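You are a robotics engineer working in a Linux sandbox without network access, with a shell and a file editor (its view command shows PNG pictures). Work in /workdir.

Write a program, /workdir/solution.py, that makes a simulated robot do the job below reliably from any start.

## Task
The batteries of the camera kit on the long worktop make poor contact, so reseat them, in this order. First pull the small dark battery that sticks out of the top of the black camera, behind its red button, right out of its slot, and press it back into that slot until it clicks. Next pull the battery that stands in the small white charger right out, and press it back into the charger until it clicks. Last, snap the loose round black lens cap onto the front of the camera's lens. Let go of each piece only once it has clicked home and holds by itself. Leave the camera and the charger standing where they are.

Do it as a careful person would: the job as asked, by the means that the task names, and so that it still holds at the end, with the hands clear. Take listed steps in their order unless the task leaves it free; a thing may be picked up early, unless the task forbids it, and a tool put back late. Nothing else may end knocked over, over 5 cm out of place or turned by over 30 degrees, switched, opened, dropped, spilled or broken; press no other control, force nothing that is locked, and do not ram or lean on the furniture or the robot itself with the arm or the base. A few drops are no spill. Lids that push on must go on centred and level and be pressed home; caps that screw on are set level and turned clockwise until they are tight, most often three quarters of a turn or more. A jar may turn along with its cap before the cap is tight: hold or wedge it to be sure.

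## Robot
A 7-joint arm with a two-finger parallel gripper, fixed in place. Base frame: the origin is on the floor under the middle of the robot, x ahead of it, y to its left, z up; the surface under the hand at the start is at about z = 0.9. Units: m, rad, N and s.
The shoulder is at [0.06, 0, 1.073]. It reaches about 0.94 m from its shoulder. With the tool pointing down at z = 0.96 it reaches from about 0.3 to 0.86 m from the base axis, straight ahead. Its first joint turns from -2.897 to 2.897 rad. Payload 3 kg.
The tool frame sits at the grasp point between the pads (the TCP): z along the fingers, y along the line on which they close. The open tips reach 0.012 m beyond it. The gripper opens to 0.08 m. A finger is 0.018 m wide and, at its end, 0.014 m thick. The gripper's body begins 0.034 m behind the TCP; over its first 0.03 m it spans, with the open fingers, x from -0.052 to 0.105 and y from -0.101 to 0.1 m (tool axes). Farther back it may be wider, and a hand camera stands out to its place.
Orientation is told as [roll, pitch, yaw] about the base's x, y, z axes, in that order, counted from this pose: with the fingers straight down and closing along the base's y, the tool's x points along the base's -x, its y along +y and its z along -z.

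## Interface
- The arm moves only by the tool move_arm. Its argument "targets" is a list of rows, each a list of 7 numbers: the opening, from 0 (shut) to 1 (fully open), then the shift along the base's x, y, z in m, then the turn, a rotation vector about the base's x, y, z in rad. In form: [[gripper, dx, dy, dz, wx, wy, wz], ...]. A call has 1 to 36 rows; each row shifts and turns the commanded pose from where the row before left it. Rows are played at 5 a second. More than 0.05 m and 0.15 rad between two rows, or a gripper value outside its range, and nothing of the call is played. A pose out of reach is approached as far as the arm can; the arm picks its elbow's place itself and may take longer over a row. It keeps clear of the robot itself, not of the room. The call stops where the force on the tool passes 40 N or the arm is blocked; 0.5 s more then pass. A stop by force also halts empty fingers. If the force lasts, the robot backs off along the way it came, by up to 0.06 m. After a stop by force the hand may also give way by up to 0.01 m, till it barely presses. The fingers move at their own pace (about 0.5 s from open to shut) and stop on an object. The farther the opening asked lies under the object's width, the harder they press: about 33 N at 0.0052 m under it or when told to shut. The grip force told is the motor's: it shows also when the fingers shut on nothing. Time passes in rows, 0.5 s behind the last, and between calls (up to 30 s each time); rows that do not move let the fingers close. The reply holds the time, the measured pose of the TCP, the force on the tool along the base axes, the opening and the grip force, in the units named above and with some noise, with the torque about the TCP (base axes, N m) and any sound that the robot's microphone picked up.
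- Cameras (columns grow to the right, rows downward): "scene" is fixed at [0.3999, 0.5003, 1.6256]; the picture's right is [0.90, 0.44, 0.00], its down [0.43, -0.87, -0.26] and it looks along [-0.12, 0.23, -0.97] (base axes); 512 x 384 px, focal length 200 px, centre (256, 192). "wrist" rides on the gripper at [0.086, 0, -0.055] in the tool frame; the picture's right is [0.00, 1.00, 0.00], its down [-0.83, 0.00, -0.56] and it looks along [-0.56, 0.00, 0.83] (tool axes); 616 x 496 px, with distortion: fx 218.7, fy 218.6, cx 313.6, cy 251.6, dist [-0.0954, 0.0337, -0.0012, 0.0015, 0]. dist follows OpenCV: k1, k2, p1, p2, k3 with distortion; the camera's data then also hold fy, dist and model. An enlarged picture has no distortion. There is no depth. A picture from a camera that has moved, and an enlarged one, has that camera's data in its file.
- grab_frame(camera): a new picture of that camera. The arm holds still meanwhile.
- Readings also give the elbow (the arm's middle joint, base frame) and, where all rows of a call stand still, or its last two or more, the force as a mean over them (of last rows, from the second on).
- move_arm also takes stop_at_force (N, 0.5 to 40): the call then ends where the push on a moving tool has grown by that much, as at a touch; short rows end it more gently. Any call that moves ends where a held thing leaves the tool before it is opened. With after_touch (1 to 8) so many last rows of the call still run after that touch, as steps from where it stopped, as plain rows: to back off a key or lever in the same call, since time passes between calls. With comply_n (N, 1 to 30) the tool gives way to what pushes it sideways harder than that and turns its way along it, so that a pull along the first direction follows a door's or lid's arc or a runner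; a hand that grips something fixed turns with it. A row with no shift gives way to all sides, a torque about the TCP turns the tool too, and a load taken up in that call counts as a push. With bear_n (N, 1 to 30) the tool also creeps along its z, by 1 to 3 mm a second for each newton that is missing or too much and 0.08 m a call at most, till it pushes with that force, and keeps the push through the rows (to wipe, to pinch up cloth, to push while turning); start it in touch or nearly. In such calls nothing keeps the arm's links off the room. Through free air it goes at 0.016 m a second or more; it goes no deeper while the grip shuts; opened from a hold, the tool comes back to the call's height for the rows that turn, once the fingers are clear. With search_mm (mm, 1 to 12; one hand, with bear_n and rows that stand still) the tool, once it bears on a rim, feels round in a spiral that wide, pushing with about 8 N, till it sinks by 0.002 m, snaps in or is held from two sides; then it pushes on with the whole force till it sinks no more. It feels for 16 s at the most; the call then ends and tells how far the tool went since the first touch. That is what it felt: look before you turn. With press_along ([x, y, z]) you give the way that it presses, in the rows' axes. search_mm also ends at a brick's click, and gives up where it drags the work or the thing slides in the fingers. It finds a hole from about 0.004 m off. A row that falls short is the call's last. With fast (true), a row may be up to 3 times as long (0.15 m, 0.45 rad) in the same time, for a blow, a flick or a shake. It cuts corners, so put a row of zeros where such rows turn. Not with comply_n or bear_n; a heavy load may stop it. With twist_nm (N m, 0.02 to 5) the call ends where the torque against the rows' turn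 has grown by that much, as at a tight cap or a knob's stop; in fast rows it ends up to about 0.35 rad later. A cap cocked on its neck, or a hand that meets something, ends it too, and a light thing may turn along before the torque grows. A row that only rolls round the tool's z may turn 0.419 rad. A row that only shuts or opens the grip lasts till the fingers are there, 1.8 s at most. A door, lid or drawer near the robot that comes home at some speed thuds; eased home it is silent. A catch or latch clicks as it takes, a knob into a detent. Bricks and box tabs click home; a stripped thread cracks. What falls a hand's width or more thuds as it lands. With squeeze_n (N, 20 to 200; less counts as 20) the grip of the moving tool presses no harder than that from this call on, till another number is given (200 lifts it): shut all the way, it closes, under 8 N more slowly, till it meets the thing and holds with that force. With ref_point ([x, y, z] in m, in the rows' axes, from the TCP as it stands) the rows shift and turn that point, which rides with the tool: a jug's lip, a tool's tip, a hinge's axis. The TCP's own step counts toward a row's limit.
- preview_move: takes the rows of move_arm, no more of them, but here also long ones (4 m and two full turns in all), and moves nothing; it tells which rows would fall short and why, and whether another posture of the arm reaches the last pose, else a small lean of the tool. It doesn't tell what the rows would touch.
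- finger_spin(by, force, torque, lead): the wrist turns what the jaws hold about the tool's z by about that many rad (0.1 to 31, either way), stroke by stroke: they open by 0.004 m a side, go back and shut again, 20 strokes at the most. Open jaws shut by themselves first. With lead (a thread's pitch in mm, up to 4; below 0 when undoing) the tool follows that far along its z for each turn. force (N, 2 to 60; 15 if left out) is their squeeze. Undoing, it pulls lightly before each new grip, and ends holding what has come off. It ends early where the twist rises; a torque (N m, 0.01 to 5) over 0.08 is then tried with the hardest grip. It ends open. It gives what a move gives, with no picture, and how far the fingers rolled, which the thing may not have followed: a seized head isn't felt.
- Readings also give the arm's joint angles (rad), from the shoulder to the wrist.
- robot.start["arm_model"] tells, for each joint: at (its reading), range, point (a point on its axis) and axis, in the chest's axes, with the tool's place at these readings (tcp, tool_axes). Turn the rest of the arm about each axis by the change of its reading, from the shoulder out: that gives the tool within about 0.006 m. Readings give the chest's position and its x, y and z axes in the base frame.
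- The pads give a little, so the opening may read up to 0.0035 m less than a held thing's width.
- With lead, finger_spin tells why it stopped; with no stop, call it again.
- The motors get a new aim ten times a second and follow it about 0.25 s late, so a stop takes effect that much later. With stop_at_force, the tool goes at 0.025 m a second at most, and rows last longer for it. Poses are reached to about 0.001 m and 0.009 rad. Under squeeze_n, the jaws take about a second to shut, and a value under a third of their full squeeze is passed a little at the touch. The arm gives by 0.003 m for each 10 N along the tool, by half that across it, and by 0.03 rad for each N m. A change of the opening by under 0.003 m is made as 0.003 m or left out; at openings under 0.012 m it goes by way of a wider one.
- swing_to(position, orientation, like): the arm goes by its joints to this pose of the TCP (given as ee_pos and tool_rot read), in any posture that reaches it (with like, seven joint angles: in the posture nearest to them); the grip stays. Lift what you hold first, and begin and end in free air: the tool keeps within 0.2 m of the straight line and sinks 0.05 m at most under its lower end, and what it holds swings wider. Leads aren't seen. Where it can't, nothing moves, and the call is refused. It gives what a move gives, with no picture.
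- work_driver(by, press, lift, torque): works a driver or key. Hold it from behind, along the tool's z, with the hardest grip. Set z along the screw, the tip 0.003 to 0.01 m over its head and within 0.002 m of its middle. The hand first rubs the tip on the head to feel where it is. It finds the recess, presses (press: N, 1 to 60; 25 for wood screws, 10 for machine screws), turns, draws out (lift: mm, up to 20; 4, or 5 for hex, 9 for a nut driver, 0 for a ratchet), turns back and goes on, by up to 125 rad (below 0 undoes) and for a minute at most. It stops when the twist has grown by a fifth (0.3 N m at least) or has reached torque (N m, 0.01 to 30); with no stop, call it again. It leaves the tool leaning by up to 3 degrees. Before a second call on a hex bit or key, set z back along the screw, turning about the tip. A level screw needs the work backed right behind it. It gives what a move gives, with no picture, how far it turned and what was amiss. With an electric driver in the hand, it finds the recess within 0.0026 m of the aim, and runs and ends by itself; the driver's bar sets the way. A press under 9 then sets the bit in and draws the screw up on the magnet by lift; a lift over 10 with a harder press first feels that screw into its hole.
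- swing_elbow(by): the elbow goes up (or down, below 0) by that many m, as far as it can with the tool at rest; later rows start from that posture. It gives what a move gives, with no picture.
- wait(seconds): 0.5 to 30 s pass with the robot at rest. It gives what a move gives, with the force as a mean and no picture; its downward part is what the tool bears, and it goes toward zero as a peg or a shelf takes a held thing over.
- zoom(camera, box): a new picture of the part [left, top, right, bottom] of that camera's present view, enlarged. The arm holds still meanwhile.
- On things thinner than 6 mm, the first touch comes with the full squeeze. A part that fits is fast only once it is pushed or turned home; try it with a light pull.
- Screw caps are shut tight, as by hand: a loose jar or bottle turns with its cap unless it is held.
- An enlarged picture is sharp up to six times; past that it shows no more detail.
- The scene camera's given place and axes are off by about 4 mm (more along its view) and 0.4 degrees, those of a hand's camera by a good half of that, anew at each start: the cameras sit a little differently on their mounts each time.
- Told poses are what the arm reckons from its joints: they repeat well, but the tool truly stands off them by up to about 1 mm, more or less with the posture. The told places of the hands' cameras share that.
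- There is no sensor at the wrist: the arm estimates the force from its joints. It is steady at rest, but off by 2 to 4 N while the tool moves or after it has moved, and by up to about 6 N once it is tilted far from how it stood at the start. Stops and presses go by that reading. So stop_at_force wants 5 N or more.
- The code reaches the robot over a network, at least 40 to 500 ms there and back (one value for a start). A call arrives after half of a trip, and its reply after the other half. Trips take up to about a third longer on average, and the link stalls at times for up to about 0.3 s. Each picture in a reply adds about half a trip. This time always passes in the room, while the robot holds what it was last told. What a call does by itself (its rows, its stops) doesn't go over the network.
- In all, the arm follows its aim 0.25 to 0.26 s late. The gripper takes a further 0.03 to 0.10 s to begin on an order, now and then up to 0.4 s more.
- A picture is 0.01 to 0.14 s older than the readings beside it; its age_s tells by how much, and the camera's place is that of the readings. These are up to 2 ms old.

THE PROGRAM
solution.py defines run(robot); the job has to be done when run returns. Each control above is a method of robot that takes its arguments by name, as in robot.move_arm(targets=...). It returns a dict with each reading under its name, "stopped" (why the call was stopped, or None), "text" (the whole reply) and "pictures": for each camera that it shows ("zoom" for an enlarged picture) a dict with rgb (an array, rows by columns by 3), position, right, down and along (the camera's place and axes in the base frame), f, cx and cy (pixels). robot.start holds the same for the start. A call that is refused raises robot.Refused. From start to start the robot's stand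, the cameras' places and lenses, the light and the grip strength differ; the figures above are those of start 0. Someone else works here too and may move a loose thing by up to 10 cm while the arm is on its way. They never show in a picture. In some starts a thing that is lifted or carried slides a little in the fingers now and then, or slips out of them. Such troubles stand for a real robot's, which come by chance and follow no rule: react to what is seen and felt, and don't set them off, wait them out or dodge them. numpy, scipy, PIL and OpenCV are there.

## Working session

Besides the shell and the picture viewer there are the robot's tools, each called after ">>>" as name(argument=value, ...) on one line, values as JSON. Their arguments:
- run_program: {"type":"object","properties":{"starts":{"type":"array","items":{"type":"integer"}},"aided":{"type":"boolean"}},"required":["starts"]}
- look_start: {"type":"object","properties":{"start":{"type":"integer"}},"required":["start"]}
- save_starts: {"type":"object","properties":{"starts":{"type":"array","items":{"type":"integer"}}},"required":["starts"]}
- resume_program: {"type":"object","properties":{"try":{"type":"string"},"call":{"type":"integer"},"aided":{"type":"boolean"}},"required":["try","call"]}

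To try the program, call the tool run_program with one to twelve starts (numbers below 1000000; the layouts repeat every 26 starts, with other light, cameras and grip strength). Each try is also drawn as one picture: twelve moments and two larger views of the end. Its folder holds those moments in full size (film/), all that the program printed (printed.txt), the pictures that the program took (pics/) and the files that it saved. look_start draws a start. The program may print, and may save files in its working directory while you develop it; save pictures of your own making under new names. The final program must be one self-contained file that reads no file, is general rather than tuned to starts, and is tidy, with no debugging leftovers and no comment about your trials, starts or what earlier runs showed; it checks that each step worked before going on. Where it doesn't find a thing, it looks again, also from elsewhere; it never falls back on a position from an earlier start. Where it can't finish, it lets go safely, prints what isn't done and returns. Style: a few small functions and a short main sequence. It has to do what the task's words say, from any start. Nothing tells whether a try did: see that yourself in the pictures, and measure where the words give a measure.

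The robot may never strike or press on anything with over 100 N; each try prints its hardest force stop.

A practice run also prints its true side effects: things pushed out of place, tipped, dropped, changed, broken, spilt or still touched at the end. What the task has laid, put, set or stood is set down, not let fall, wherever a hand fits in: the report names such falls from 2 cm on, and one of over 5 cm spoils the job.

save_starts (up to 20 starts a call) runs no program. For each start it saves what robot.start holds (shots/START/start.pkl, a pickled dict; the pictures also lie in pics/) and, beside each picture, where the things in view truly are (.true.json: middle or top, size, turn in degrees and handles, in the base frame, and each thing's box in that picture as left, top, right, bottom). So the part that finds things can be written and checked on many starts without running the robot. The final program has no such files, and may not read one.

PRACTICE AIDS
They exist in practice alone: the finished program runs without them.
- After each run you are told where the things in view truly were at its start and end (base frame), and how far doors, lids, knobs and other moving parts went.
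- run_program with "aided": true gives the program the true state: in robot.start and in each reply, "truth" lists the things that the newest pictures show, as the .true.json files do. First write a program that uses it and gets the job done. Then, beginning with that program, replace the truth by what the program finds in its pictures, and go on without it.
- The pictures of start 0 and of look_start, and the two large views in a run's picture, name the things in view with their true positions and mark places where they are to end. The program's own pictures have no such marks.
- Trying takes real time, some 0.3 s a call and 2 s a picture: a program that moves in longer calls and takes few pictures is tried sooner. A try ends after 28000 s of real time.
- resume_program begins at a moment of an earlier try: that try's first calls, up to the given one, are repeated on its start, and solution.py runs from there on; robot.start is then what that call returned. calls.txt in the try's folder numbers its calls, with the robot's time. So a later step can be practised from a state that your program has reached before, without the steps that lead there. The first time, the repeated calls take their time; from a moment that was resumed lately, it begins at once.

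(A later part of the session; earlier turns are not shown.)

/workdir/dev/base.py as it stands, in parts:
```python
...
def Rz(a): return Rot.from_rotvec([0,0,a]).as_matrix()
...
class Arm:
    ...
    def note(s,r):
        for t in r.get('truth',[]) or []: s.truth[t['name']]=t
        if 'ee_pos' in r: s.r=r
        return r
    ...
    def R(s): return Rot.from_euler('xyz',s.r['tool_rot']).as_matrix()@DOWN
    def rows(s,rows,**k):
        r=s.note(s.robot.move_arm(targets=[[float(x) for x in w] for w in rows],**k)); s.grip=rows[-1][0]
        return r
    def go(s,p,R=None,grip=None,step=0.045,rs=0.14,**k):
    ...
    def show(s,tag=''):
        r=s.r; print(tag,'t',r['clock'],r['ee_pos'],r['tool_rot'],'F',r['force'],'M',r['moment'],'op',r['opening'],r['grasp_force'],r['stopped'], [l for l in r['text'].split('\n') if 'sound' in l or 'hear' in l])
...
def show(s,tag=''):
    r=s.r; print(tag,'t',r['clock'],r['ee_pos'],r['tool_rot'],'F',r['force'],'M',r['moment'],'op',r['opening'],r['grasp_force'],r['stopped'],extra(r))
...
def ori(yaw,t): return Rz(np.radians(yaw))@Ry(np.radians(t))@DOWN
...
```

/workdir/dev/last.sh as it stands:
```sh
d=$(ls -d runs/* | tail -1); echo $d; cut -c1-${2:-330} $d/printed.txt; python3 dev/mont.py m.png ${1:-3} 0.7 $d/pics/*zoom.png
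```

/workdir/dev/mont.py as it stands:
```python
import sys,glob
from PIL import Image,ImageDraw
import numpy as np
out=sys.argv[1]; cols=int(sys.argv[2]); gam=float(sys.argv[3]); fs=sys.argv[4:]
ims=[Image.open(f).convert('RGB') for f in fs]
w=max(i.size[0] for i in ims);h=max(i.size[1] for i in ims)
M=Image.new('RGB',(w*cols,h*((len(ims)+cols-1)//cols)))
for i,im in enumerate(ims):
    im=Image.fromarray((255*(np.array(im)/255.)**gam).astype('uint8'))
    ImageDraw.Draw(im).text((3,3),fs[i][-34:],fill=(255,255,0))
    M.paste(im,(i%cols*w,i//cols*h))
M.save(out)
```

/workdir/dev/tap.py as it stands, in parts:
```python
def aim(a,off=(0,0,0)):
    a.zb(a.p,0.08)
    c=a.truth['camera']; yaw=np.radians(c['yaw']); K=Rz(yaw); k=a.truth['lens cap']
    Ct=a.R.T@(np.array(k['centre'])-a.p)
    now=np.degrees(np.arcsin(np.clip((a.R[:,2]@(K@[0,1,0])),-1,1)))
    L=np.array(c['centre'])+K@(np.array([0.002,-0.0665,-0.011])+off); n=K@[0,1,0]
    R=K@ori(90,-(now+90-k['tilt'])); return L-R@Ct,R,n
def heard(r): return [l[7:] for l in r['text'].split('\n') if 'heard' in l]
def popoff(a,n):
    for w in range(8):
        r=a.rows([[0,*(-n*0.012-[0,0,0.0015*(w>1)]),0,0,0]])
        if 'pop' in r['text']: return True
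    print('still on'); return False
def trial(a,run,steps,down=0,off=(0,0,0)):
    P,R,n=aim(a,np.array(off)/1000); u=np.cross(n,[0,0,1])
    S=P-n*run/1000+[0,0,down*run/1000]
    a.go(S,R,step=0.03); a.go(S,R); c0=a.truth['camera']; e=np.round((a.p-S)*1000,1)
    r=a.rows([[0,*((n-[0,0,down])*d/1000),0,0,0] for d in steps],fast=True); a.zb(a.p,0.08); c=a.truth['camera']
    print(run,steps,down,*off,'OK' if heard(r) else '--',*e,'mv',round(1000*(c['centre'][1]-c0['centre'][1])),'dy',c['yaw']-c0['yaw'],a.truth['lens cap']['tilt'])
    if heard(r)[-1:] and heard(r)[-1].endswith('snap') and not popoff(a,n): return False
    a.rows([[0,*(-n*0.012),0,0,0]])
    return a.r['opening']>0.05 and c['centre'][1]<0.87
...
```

```bash
cd /workdir; python3 - <<'E'
s=open('dev/tap.py').read()
s=s.replace("def trial(a,run,steps,down=0,off=(0,0,0)):\n    P,R,n=aim(a,np.array(off)/1000); u=np.cross(n,[0,0,1])",
"def trial(a,run,steps,down=0,off=(0,0,0),ang=(0,0)):\n    P,R,n=aim(a,np.array(off)/1000); u=np.cross(n,[0,0,1])\n    Q=Rot.from_rotvec(np.radians(u*ang[0]+[0,0,ang[1]])).as_matrix(); C=R@a.R.T@(np.array(a.truth['lens cap']['centre'])-a.p); P=P+C-Q@C; R=Q@R")
s=s.replace("print(run,steps,down,*off,","print(*off,ang,")
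s=s.replace("    if heard(r)[-1:] and heard(r)[-1].endswith('snap') and not popoff(a,n): return False",
"""    if heard(r)[-1:] and heard(r)[-1].endswith('snap'):
        r=a.rows([[0,0,0,0.001-off[2]/1000,0,0,0]]+[[0,*(-n*0.002),0,0,0]]*6); a.zb(a.p,0.08); print('    back',heard(r),round(1000*(a.truth['camera']['centre'][1]-c['centre'][1])),a.truth['camera']['tilt'])
        if not heard(r) and not popoff(a,n): return False""")
s=s.replace("r=a.rows([[0,*(-n*0.012-[0,0,0.0015*(w>1)]),0,0,0]])","r=a.rows([[0,*(-n*0.003-[0,0,0.002]),0,0,0]])")
open('dev/tap.py','w').write(s)
E
(cat dev/base.py dev/tap.py; echo "TR=[(52,[65],0,o,g) for o,g in [((1.5,0,0),(0,0)),((-1.5,0,0),(0,0)),((0,0,1.5),(0,0)),((0,0,-1.5),(0,0)),((2.5,0,0),(0,0)),((-2.5,0,0),(0,0)),((0,0,2.5),(0,0)),((0,0,-2.5),(0,0)),((0,0,0),(2,0)),((0,0,0),(-2,0)),((0,0,0),(0,2)),((0,0,0),(0,-2)),((0,0,0),(4,0)),((0,0,0),(0,-4))]*2]") > solution.py
```

```text
(no output)
```

>>> resume_program(try="013_start0", call=16, aided=true)

```text
start 0: the program ran to its end; ended at 138 s after 155 calls; force stops 0; side effects: camera was pushed out of place; camera/cap is still touched; picture: runs/031_start0/film.png
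truly, at the start (base frame, m): camera middle [0.36, 0.626, 0.948], turned 0.0 degrees; battery charger middle [0.15, 0.676, 0.921], turned 0.0 degrees; lens focus ring middle [0.362, 0.582, 0.937], turned to 0.0 degrees (shut 0.0, open 90.0); shutter button middle [0.308, 0.599, 0.973], slid to -0.0 (shut 0.0, open 0.002); camera power button middle [0.308, 0.622, 0.973], slid to -0.0 (shut 0.0, open 0.002); camera battery middle [0.311, 0.649, 0.962], turned 0.0 degrees; mode dial middle [0.404, 0.637, 0.978], turned to 0.0 degrees (shut 0.0, open 200.0); spare battery middle [0.15, 0.682, 0.947], turned 0.0 degrees
truly, at the end (base frame, m): camera middle [0.233, 0.815, 0.948], turned 47.0 degrees; battery charger middle [0.15, 0.676, 0.921], turned 0.0 degrees; lens focus ring middle [0.267, 0.786, 0.937], turned to 7.3 degrees (shut 0.0, open 90.0); lens cap middle [0.308, 0.789, 0.928], turned -151.0 degrees; shutter button middle [0.218, 0.758, 0.973], slid to -0.0 (shut 0.0, open 0.002); mode dial middle [0.255, 0.854, 0.978], turned to 0.0 degrees (shut 0.0, open 200.0); camera battery middle [0.183, 0.794, 0.962], turned 47.0 degrees; spare battery middle [0.15, 0.682, 0.947], turned 0.0 degrees; battery charger cord middle [0.169, 0.85, 0.935]; battery charger plug middle [0.18, 0.951, 1.07], turned 0.0 degrees; kettle base plug middle [0.57, 0.951, 1.07], turned 0.0 degrees; kettle base cord middle [0.632, 0.898, 0.93]; teaspoon middle [0.63, 0.56, 0.907], turned 10.0 degrees; jar of chickpeas middle [0.264, 0.899, 1.342], turned 17.0 degrees; jar of corn flakes middle [0.152, 0.899, 1.342], turned 9.0 degrees
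truly, parts that move: lens focus ring turns from 0 (shut) to 90 (open) degrees: 0 at the start, 0 to 7.3 on the way, 7.3 at the end; shutter button slides from 0 (shut) to 2 (open) mm: -0 at the start, -0 to -0 on the way, -0 at the end; camera power button slides from 0 (shut) to 2 (open) mm: -0 at the start, -0 to -0 on the way, -0 at the end; mode dial turns from 0 (shut) to 200 (open) degrees: 0 at the start, 0 to 0 on the way, 0 at the end; kettle switch turns from 0 (shut) to 14 (open) degrees: 0 at the start, 0 to 0 on the way, 0 at the end
1.5 0 0 (0, 0) -- 0.0 0.1 0.2 mv 14 dy 4.0 90
-1.5 0 0 (0, 0) -- -0.8 0.2 -0.0 mv 14 dy 6.0 90
0 0 1.5 (0, 0) OK 1.0 0.1 -0.1 mv 13 dy 0.0 90
    back [] -12 0
0 0 -1.5 (0, 0) -- 0.3 -0.1 0.6 mv 13 dy 3.0 90
2.5 0 0 (0, 0) -- 0.5 0.0 0.1 mv 15 dy 5.0 90
-2.5 0 0 (0, 0) OK 0.8 -0.0 1.0 mv 11 dy 0.0 90
    back [] -12 1
0 0 2.5 (0, 0) -- 0.6 -1.0 -0.2 mv 15 dy 3.0 90
0 0 -2.5 (0, 0) OK 0.0 -0.1 -0.2 mv 11 dy 0.0 90
    back [] -11 1
0 0 0 (2, 0) OK 0.4 -0.2 -0.0 mv 10 dy 0.0 92
    back ['pop'] 2 0
0 0 0 (-2, 0) -- 0.2 0.9 1.0 mv 18 dy 3.0 88
0 0 0 (0, 2) -- 0.4 -0.4 -0.9 mv 12 dy 6.0 90
0 0 0 (0, -2) OK 0.7 0.3 -0.1 mv 11 dy -2.0 90
    back [] -9 0
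0 0 0 (4, 0) -- 0.6 -0.2 0.4 mv 11 dy 5.0 92
0 0 0 (0, -4) -- -0.1 0.4 -0.8 mv 14 dy -1.0 90
1.5 0 0 (0, 0) OK 1.5 -0.4 -0.0 mv 11 dy 1.0 90
    back ['pop'] -3 0
-1.5 0 0 (0, 0) OK -0.2 -0.2 0.9 mv 10 dy 1.0 90
    back [] -11 1
0 0 1.5 (0, 0) OK 0.1 -0.1 -0.5 mv 9 dy 1.0 90
    back ['pop'] 0 0
0 0 -1.5 (0, 0) OK 0.4 0.0 0.5 mv 10 dy 1.0 90
    back [] -10 0
2.5 0 0 (0, 0) -- 0.1 -0.5 -0.7 mv 10 dy 4.0 90
-2.5 0 0 (0, 0) -- -0.7 0.5 -0.2 mv 18 dy 7.0 89
0 0 2.5 (0, 0) -- 1.6 -0.3 0.0 mv 13 dy 1.0 89
```

```bash
cd /workdir; sed -i 's/print(\*off,ang,/print(run,steps,*off,ang,/' dev/tap.py; (cat dev/base.py dev/tap.py; echo "TR=[(r,[d],0,(0,0,-1.5)) for r,d in [(20,30),(29,40),(36,48),(44,56)]*7]") > solution.py
```

```text
(no output)
```

>>> resume_program(try="013_start0", call=16, aided=true)

```text
start 0: the program ran to its end; ended at 181 s after 210 calls; force stops 0; side effects: camera was pushed out of place; camera/cap is still touched; picture: runs/032_start0/film.png
truly, at the start (base frame, m): camera middle [0.36, 0.626, 0.948], turned 0.0 degrees; battery charger middle [0.15, 0.676, 0.921], turned 0.0 degrees; lens focus ring middle [0.362, 0.582, 0.937], turned to 0.0 degrees (shut 0.0, open 90.0); shutter button middle [0.308, 0.599, 0.973], slid to -0.0 (shut 0.0, open 0.002); camera power button middle [0.308, 0.622, 0.973], slid to -0.0 (shut 0.0, open 0.002); camera battery middle [0.311, 0.649, 0.962], turned 0.0 degrees; mode dial middle [0.404, 0.637, 0.978], turned to 0.0 degrees (shut 0.0, open 200.0); spare battery middle [0.15, 0.682, 0.947], turned 0.0 degrees
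truly, at the end (base frame, m): camera middle [0.286, 0.785, 0.948], turned 41.0 degrees; battery charger middle [0.15, 0.676, 0.921], turned 0.0 degrees; lens focus ring middle [0.316, 0.753, 0.937], turned to 7.1 degrees (shut 0.0, open 90.0); lens cap middle [0.34, 0.725, 0.935], turned -138.0 degrees; shutter button middle [0.265, 0.73, 0.973], slid to -0.0 (shut 0.0, open 0.002); mode dial middle [0.312, 0.822, 0.978], turned to 0.0 degrees (shut 0.0, open 200.0); camera battery middle [0.234, 0.77, 0.962], turned 41.0 degrees; spare battery middle [0.15, 0.682, 0.947], turned 0.0 degrees; battery charger cord middle [0.169, 0.85, 0.935]; battery charger plug middle [0.18, 0.951, 1.07], turned 0.0 degrees; kettle base cord middle [0.632, 0.898, 0.93]; teaspoon middle [0.63, 0.56, 0.907], turned 10.0 degrees; kettle base plug middle [0.57, 0.951, 1.07], turned 0.0 degrees; kettle switch middle [0.753, 0.847, 0.938], turned to 0.0 degrees (shut 0.0, open 14.0); kettle middle [0.777, 0.75, 1.014], turned 180.0 degrees; jar of chickpeas middle [0.264, 0.899, 1.342], turned 17.0 degrees
truly, parts that move: lens focus ring turns from 0 (shut) to 90 (open) degrees: 0 at the start, 0 to 7.1 on the way, 7.1 at the end; shutter button slides from 0 (shut) to 2 (open) mm: -0 at the start, -0 to -0 on the way, -0 at the end; camera power button slides from 0 (shut) to 2 (open) mm: -0 at the start, -0 to -0 on the way, -0 at the end; mode dial turns from 0 (shut) to 200 (open) degrees: 0 at the start, 0 to 0 on the way, 0 at the end; kettle switch turns from 0 (shut) to 14 (open) degrees: 0 at the start, 0 to 0 on the way, 0 at the end
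20 [30] 0 0 -1.5 (0, 0) -- 0.1 0.1 0.1 mv 9 dy 1.0 91
29 [40] 0 0 -1.5 (0, 0) -- 0.4 0.1 0.5 mv 11 dy 1.0 90
36 [48] 0 0 -1.5 (0, 0) -- 0.5 -0.1 -0.2 mv 14 dy 4.0 90
44 [56] 0 0 -1.5 (0, 0) -- 0.5 0.3 -0.2 mv 13 dy 5.0 90
20 [30] 0 0 -1.5 (0, 0) -- 0.2 1.0 -0.0 mv 11 dy 1.0 90
29 [40] 0 0 -1.5 (0, 0) -- 0.6 0.3 0.2 mv 11 dy 4.0 90
36 [48] 0 0 -1.5 (0, 0) -- 0.9 0.6 -0.7 mv 13 dy 3.0 90
44 [56] 0 0 -1.5 (0, 0) -- 0.2 0.1 0.4 mv 13 dy 6.0 89
20 [30] 0 0 -1.5 (0, 0) -- 0.5 0.8 0.0 mv 10 dy 1.0 90
29 [40] 0 0 -1.5 (0, 0) -- 0.9 -0.3 -0.1 mv 11 dy 1.0 90
36 [48] 0 0 -1.5 (0, 0) -- -0.5 0.8 0.3 mv 11 dy 1.0 90
44 [56] 0 0 -1.5 (0, 0) -- 0.5 0.2 0.5 mv 11 dy 2.0 90
20 [30] 0 0 -1.5 (0, 0) -- 1.1 -0.4 0.7 mv 8 dy 5.0 90
29 [40] 0 0 -1.5 (0, 0) -- -0.3 0.3 0.7 mv 10 dy 1.0 90
36 [48] 0 0 -1.5 (0, 0) -- 0.2 -0.1 0.3 mv 9 dy 2.0 90
44 [56] 0 0 -1.5 (0, 0) OK 1.1 -1.0 0.1 mv 10 dy 0.0 90
    back [] -10 1
20 [30] 0 0 -1.5 (0, 0) -- 0.2 0.2 -0.1 mv 9 dy 2.0 90
29 [40] 0 0 -1.5 (0, 0) OK 0.0 -0.1 -0.1 mv 9 dy 0.0 90
    back [] -9 0
36 [48] 0 0 -1.5 (0, 0) OK -0.0 -0.1 -0.0 mv 9 dy 0.0 90
    back [] -9 0
44 [56] 0 0 -1.5 (0, 0) OK 0.2 -0.1 0.0 mv 10 dy 0.0 90
    back [] -10 0
20 [30] 0 0 -1.5 (0, 0) -- 0.0 0.5 0.9 mv 8 dy 1.0 90
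29 [40] 0 0 -1.5 (0, 0) OK 0.8 0.0 -0.1 mv 9 dy 0.0 90
    back [] -9 1
36 [48] 0 0 -1.5 (0, 0) OK 0.3 -0.7 0.3 mv 9 dy 0.0 90
    back [] -10 0
44 [56] 0 0 -1.5 (0, 0) OK 1.8 -0.1 0.1 mv 11 dy 1.0 90
    back [] -10 0
20 [30] 0 0 -1.5 (0, 0) OK 0.8 -0.1 -0.6 mv 9 dy 1.0 90
    back [] -9 1
29 [40] 0 0 -1.5 (0, 0) OK -0.3 0.4 -0.0 mv 8 dy 1.0 90
    back [] -9 1
36 [48] 0 0 -1.5 (0, 0) OK 0.3 0.3 1.0 mv 8 dy 1.0 90
    back [] -9 0
44 [56] 0 0 -1.5 (0, 0) OK 1.2 0.2 0.5 mv 8 dy 1.0 90
    back [] -9 1
```

```bash
cd /workdir; ls runs/032_start0/film; python3 -c "
from PIL import Image
im=Image.open('runs/032_start0/film.png'); print(im.size); w,h=im.size; im.crop((0,int(h*0.55),w,h)).save('m.png')"
```

```text
00_21s.png
01_29s.png
02_46s.png
03_56s.png
04_66s.png
05_82s.png
06_94s.png
07_116s.png
08_129s.png
09_146s.png
10_171s.png
11_181s.png
(1280, 1000)
```

View /workdir/m.png

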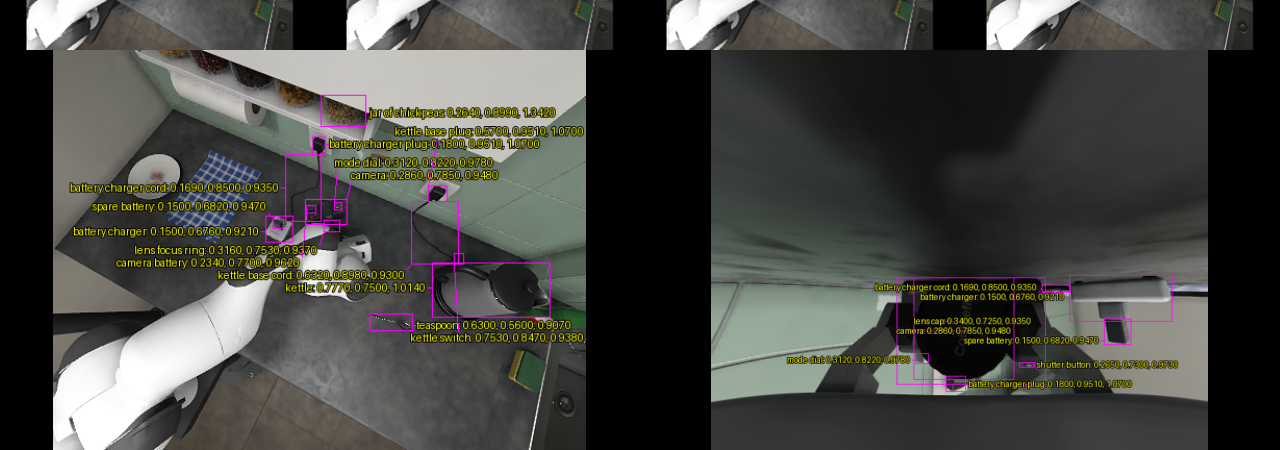

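```bash
cd /workdir; cat > dev/e23.py <<'E'
def heard(r): return [l[7:] for l in r['text'].split('\n') if 'heard' in l]
def reseat(a,host,name,stick,depth):
    a.watch=(host,name)
    a.note(a.robot.grab_frame(camera='wrist'))
    t=a.truth[name]; top=np.array(t['centre'])+[0,0,0.02]; yaw=a.truth[host]['yaw']; K=Rz(np.radians(yaw)); u=K[:,0]
    R=ori(yaw+90,0)
    a.go(top+[0,0,0.06],R,grip=0.41)
    a.go(top+[0,0,0.018],R); a.go(top+[0,0,0.016],R); a.zb(top,0.04); a.show('above')
    a.rows([[0.41,0,0,-0.002,0,0,0]]*20,stop_at_force=6); a.show('touch'); p0=a.p
    a.rows([[0,0,0,0,0,0,0]]*3); a.show('shut')
    a.rows([[0,0,0,-0.003,0,0,0]]*3); a.show('push')
    for s in range(6):
        a.rows([[0,0,0,0,*(u*0.02)]]); a.show('tilt'); 
        if 'pop' in a.r['text']: break
    a.rows([[0,0,0,0.004,0,0,0]]*3); a.show('unpush')
    a.rows([[0,0,0,0.002,*(-u*0.02*(s+1))]]); a.zb(top,0.04); a.show('level')
    a.go(p0+[0,0,depth+0.012],R,step=0.008); a.zb(a.p-[0,0,0.025],0.04,name.replace(' ','')); a.show('out')
    a.go(p0+[0,0,depth+0.004],R,step=0.008); a.zb(a.p-[0,0,0.025],0.04); a.show('near')
    n=int((depth+0.014)/0.002)
    a.rows([[0,0,0,-0.002,0,0,0]]*n,stop_at_force=6); a.zb(top,0.04); a.show('in')
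    for i in range(6):
        if 'snap' in a.r['text']: break
        a.rows([[0,0,0,-0.003,0,0,0]]); a.show('press')
    a.rows([[0,0,0,0.003*i,0,0,0]]); a.zb(top,0.04); a.show('unpress')
    a.rows([[0.41,0,0,0,0,0,0]]*2); a.show('open')
    a.go(a.p+[0,0,0.08],R,step=0.02); a.zb(top,0.04); a.show('clear')
def run(robot):
    a=Arm(robot)
    c=np.array(a.truth['camera']['centre']); yaw=a.truth['camera']['yaw']; K=Rz(np.radians(yaw))
    a.go(c+K@[-0.05,-0.1,0.17],ori(yaw+90,0))
    reseat(a,'camera','camera battery',0.010,0.030)
    reseat(a,'battery charger','spare battery',0.024,0.016)
E
cat dev/base.py dev/e23.py > solution.py
```

```text
(no output)
```

>>> run_program(starts=[0], aided=true)

```text
start 0: the program ran to its end; ended at 62 s after 60 calls; force stops 0; side effects: none; picture: runs/033_start0/film.png
truly, at the start (base frame, m): camera middle [0.36, 0.626, 0.948], turned 0.0 degrees; battery charger middle [0.15, 0.676, 0.921], turned 0.0 degrees; lens focus ring middle [0.362, 0.582, 0.937], turned to 0.0 degrees (shut 0.0, open 90.0); shutter button middle [0.308, 0.599, 0.973], slid to -0.0 (shut 0.0, open 0.002); camera power button middle [0.308, 0.622, 0.973], slid to -0.0 (shut 0.0, open 0.002); camera battery middle [0.311, 0.649, 0.962], turned 0.0 degrees; mode dial middle [0.404, 0.637, 0.978], turned to 0.0 degrees (shut 0.0, open 200.0); spare battery middle [0.15, 0.682, 0.947], turned 0.0 degrees
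truly, at the end (base frame, m): camera middle [0.361, 0.627, 0.948], turned 1.0 degrees; battery charger middle [0.15, 0.675, 0.921], turned 0.0 degrees; lens focus ring middle [0.364, 0.583, 0.937], turned to 0.0 degrees (shut 0.0, open 90.0); spare battery middle [0.15, 0.681, 0.948], turned 0.0 degrees; camera battery middle [0.312, 0.649, 0.963], turned 1.0 degrees; camera power button middle [0.309, 0.622, 0.973], slid to -0.0 (shut 0.0, open 0.002); shutter button middle [0.31, 0.599, 0.973], slid to -0.0 (shut 0.0, open 0.002); battery charger cord middle [0.169, 0.849, 0.935]; battery charger plug middle [0.18, 0.951, 1.07], turned 0.0 degrees; mode dial middle [0.405, 0.638, 0.978], turned to 0.0 degrees (shut 0.0, open 200.0); tea towel middle [-0.152, 0.69, 0.903], its own corners [[-0.266, 0.523, 0.901], [-0.261, 0.525, 0.903], [-0.262, 0.532, 0.904], [-0.262, 0.536, 0.906]], 27% lying open; kitchen roll middle [-0.098, 0.893, 1.181], turned 0.0 degrees; jar of corn flakes middle [0.152, 0.899, 1.342], turned 9.0 degrees; jar of coffee beans middle [0.04, 0.899, 1.342], turned 1.0 degrees; jar of chickpeas middle [0.264, 0.899, 1.342], turned 17.0 degrees; jar of kidney beans middle [-0.072, 0.899, 1.342], turned -7.0 degrees
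truly, parts that move: lens focus ring turns from 0 (shut) to 90 (open) degrees: 0 at the start, 0 to 0 on the way, 0 at the end; shutter button slides from 0 (shut) to 2 (open) mm: -0 at the start, -0 to -0 on the way, -0 at the end; camera power button slides from 0 (shut) to 2 (open) mm: -0 at the start, -0 to -0 on the way, -0 at the end; mode dial turns from 0 (shut) to 200 (open) degrees: 0 at the start, 0 to 0 on the way, 0 at the end
 ba: [0.15, 0.682, 0.952] y0.0 t0
out t 47.7 [0.1502, 0.6823, 0.984] [0.005, 0.0, 1.569] F [0.8, -0.4, -3.4] M [0.04, 0.15, -0.13] op 0.0294 33.5  [] battery : [0.15, 0.675, 0.95] y0.0 t0 | spare ba: [0.15, 0.682, 0.976] y0.0 t0
near t 49.0 [0.1506, 0.6821, 0.9748] [-0.001, -0.003, 1.569] F [1.2, -0.5, -2.4] M [0.14, 0.23, 0.24] op 0.0294 33.5  [] battery : [0.15, 0.675, 0.941] y0.0 t0 | spare ba: [0.15, 0.682, 0.967] y0.0 t0
in t 52.5 [0.1503, 0.6818, 0.9558] [-0.004, 0.0, 1.569] F [0.6, -0.5, -1.7] M [0.0, 0.13, 0.05] op 0.0294 33.3 stopped in row 14: the force on the tool changed by as much  [] battery : [0.15, 0.675, 0.922] y0.0 t0 | spare ba: [0.15, 0.681, 0.948] y0.0 t0
press t 53.6 [0.1505, 0.6817, 0.9556] [-0.002, -0.003, 1.569] F [0.9, -2.1, 3.1] M [0.03, 0.22, 0.08] op 0.0294 33.1  [] battery : [0.15, 0.675, 0.922] y0.0 t0 | spare ba: [0.15, 0.681, 0.948] y0.0 t0
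press t 54.4 [0.1505, 0.6816, 0.9555] [0.0, -0.005, 1.569] F [0.4, -3.4, 6.8] M [0.01, 0.2, 0.06] op 0.0294 32.8  [] battery : [0.15, 0.675, 0.921] y0.0 t0 | spare ba: [0.15, 0.681, 0.948] y0.0 t0
press t 55.2 [0.1505, 0.6816, 0.9555] [0.0, -0.005, 1.569] F [0.2, -5.0, 11.8] M [-0.05, 0.24, 0.07] op 0.0294 32.7  [] battery : [0.15, 0.675, 0.921] y0.0 t0 | spare ba: [0.15, 0.681, 0.948] y0.0 t0
press t 56.1 [0.1505, 0.6817, 0.9555] [-0.002, -0.005, 1.569] F [0.2, -6.9, 16.7] M [-0.12, 0.24, 0.06] op 0.0294 33.0  [] battery : [0.15, 0.675, 0.921] y0.0 t0 | spare ba: [0.15, 0.681, 0.948] y0.0 t0
press t 56.9 [0.1505, 0.6817, 0.9555] [-0.002, -0.005, 1.569] F [-0.2, -8.8, 21.8] M [-0.18, 0.22, 0.07] op 0.0294 32.7  [] battery : [0.15, 0.675, 0.921] y0.0 t0 | spare ba: [0.15, 0.681, 0.948] y0.0 t0
press t 57.8 [0.1505, 0.6817, 0.9554] [-0.001, -0.007, 1.568] F [-0.4, -10.4, 26.8] M [-0.22, 0.24, 0.04] op 0.0294 33.5  [] battery : [0.15, 0.675, 0.921] y0.0 t0 | spare ba: [0.15, 0.681, 0.948] y0.0 t0
unpress t 58.6 [0.1505, 0.682, 0.9555] [-0.003, -0.004, 1.568] F [0.3, -0.9, 1.2] M [0.03, 0.11, 0.03] op 0.0294 33.2  [] battery : [0.15, 0.675, 0.922] y0.0 t0 | spare ba: [0.15, 0.682, 0.948] y0.0 t0
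open t 60.5 [0.1505, 0.6818, 0.9556] [-0.002, -0.002, 1.568] F [0.7, -0.1, -1.9] M [-0.04, 0.1, -0.03] op 0.0324 0.1  [] battery : [0.15, 0.675, 0.921] y0.0 t0 | spare ba: [0.15, 0.681, 0.948] y0.0 t0
clear t 62.1 [0.1502, 0.6822, 1.0323] [-0.007, 0.002, 1.577] F [0.0, -0.5, -1.3] M [-0.03, 0.09, -0.01] op 0.0324 0.2  [] battery : [0.15, 0.675, 0.921] y0.0 t0 | spare ba: [0.15, 0.681, 0.948] y0.0 t0
```

```bash
cd /workdir; sh dev/last.sh 4 260 | head -20 | sed 's/ M \[[^]]*\]//'
```

```text
runs/033_start0
above t 6.5 [0.3113, 0.6492, 0.9976] [0.003, 0.0, 1.567] F [0.8, -0.3, -0.7] op 0.0329 0.1  [] camera: [0.36, 0.626, 0.948] y0.0 t0 | camera b: [0.311, 0.649, 0.962] y0.0 t0
touch t 9.3 [0.3106, 0.649, 0.984] [0.003, 0.0, 1.569] F [-0.7, -0.9, -0.5] op 0.0327 0.1 stopped in row 10: the force on the tool changed by as much  [] camera: [0.36, 0.626, 0.948] y0.0 t0 | camera b: [0.311, 0.65, 0.962] y0.0 t0
shut t 10.8 [0.311, 0.6492, 0.985] [0.004, 0.0, 1.567] F [0.2, -1.9, 1.0] op 0.0292 33.0  ['heard: pop'] camera: [0.36, 0.626, 0.948] y0.0 t0 | camera b: [0.311, 0.649, 0.963] y0.0 t0
push t 12.0 [0.3111, 0.6494, 0.9845] [0.003, -0.003, 1.567] F [-1.5, -3.7, 14.2] op 0.0292 33.1  ['heard: snap'] camera: [0.36, 0.626, 0.948] y0.0 t0 | camera b: [0.311, 0.65, 0.963] y0.0 t0
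tilt t 12.8 [0.3113, 0.6493, 0.9845] [-0.002, -0.021, 1.568] F [-0.9, -5.0, 14.6] op 0.0292 33.4  [] camera: [0.36, 0.626, 0.948] y0.0 t0 | camera b: [0.311, 0.65, 0.963] y0.0 t0
tilt t 13.7 [0.3113, 0.6492, 0.9844] [-0.002, -0.038, 1.569] F [-1.2, -4.8, 14.3] op 0.0292 33.2  [] camera: [0.36, 0.626, 0.948] y0.0 t0 | camera b: [0.311, 0.65, 0.963] y0.0 t0
tilt t 14.6 [0.3114, 0.6489, 0.9846] [-0.003, -0.061, 1.569] F [-1.7, -4.1, 13.1] op 0.0292 33.5  ['heard: pop'] camera: [0.36, 0.626, 0.948] y0.0 t0 | camera b: [0.311, 0.65, 0.963] y0.0 t1
unpush t 15.8 [0.3111, 0.6489, 0.9866] [-0.002, -0.06, 1.569] F [-0.2, -0.7, -2.1] op 0.0292 32.4  [] camera: [0.36, 0.626, 0.948] y0.0 t0 | camera b: [0.311, 0.65, 0.965] y0.0 t1
level t 16.6 [0.3114, 0.6494, 0.989] [0.0, -0.003, 1.568] F [1.3, -1.2, -1.2] op 0.0292 32.8  [] camera: [0.36, 0.626, 0.948] y0.0 t0 | camera b: [0.311, 0.649, 0.967] y0.0 t2
out t 18.5 [0.3101, 0.6479, 1.0259] [-0.004, 0.002, 1.569] F [1.0, -0.1, -2.4] op 0.0292 32.4  [] camera: [0.36, 0.626, 0.948] y1.0 t0 | camera b: [0.31, 0.648, 1.005] y0.0 t2
near t 19.5 [0.3109, 0.6496, 1.018] [0.0, -0.002, 1.569] F [0.1, -0.9, -1.0] op 0.0292 33.2  [] camera: [0.36, 0.626, 0.948] y1.0 t0 | camera b: [0.311, 0.649, 0.996] y0.0 t2
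in t 24.4 [0.3113, 0.6498, 0.9854] [0.0, -0.004, 1.569] F [0.8, 0.0, 0.4] op 0.0292 33.4 stopped in row 20: the force on the tool changed by as much  [] camera: [0.36, 0.626, 0.948] y0.0 t0 | camera b: [0.311, 0.649, 0.964] y0.0 t2
press t 25.4 [0.3111, 0.6497, 0.985] [-0.001, -0.007, 1.569] F [0.4, -1.6, 5.1] op 0.0292 32.5  [] camera: [0.36, 0.626, 0.948] y0.0 t0 | camera b: [0.311, 0.649, 0.963] y0.0 t2
press t 26.2 [0.3112, 0.6499, 0.9849] [-0.001, -0.007, 1.569] F [-0.3, -3.1, 9.8] op 0.0292 33.3  [] camera: [0.36, 0.626, 0.948] y0.0 t0 | camera b: [0.311, 0.65, 0.963] y0.0 t2
press t 27.1 [0.3115, 0.6505, 0.9848] [0.0, -0.005, 1.569] F [-0.1, -3.4, 13.5] op 0.0292 33.1  [] camera: [0.36, 0.626, 0.948] y0.0 t0 | camera b: [0.311, 0.65, 0.963] y0.0 t2
press t 27.9 [0.3115, 0.6501, 0.9847] [-0.002, -0.011, 1.569] F [-0.2, -3.5, 18.0] op 0.0292 33.2  [] camera: [0.36, 0.626, 0.948] y0.0 t0 | camera b: [0.311, 0.65, 0.963] y0.0 t2
press t 28.8 [0.3114, 0.6504, 0.9846] [-0.002, -0.012, 1.569] F [-0.9, -4.7, 23.0] op 0.0292 32.9  ['heard: snap'] camera: [0.36, 0.626, 0.948] y0.0 t1 | camera b: [0.311, 0.65, 0.963] y0.0 t2
unpress t 29.6 [0.3109, 0.6496, 0.9846] [-0.002, -0.005, 1.571] F [1.0, 0.2, -0.9] op 0.0292 33.1  [] camera: [0.36, 0.625, 0.949] y0.0 t1 | camera b: [0.311, 0.649, 0.963] y0.0 t2
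open t 30.9 [0.3111, 0.6495, 0.9846] [0.003, 0.0, 1.571] F [0.6, -0.3, -1.1] op 0.0332 0.0  [] camera: [0.361, 0.626, 0.948] y1.0 t0 | camera b: [0.312, 0.649, 0.963] y1.0 t0
```

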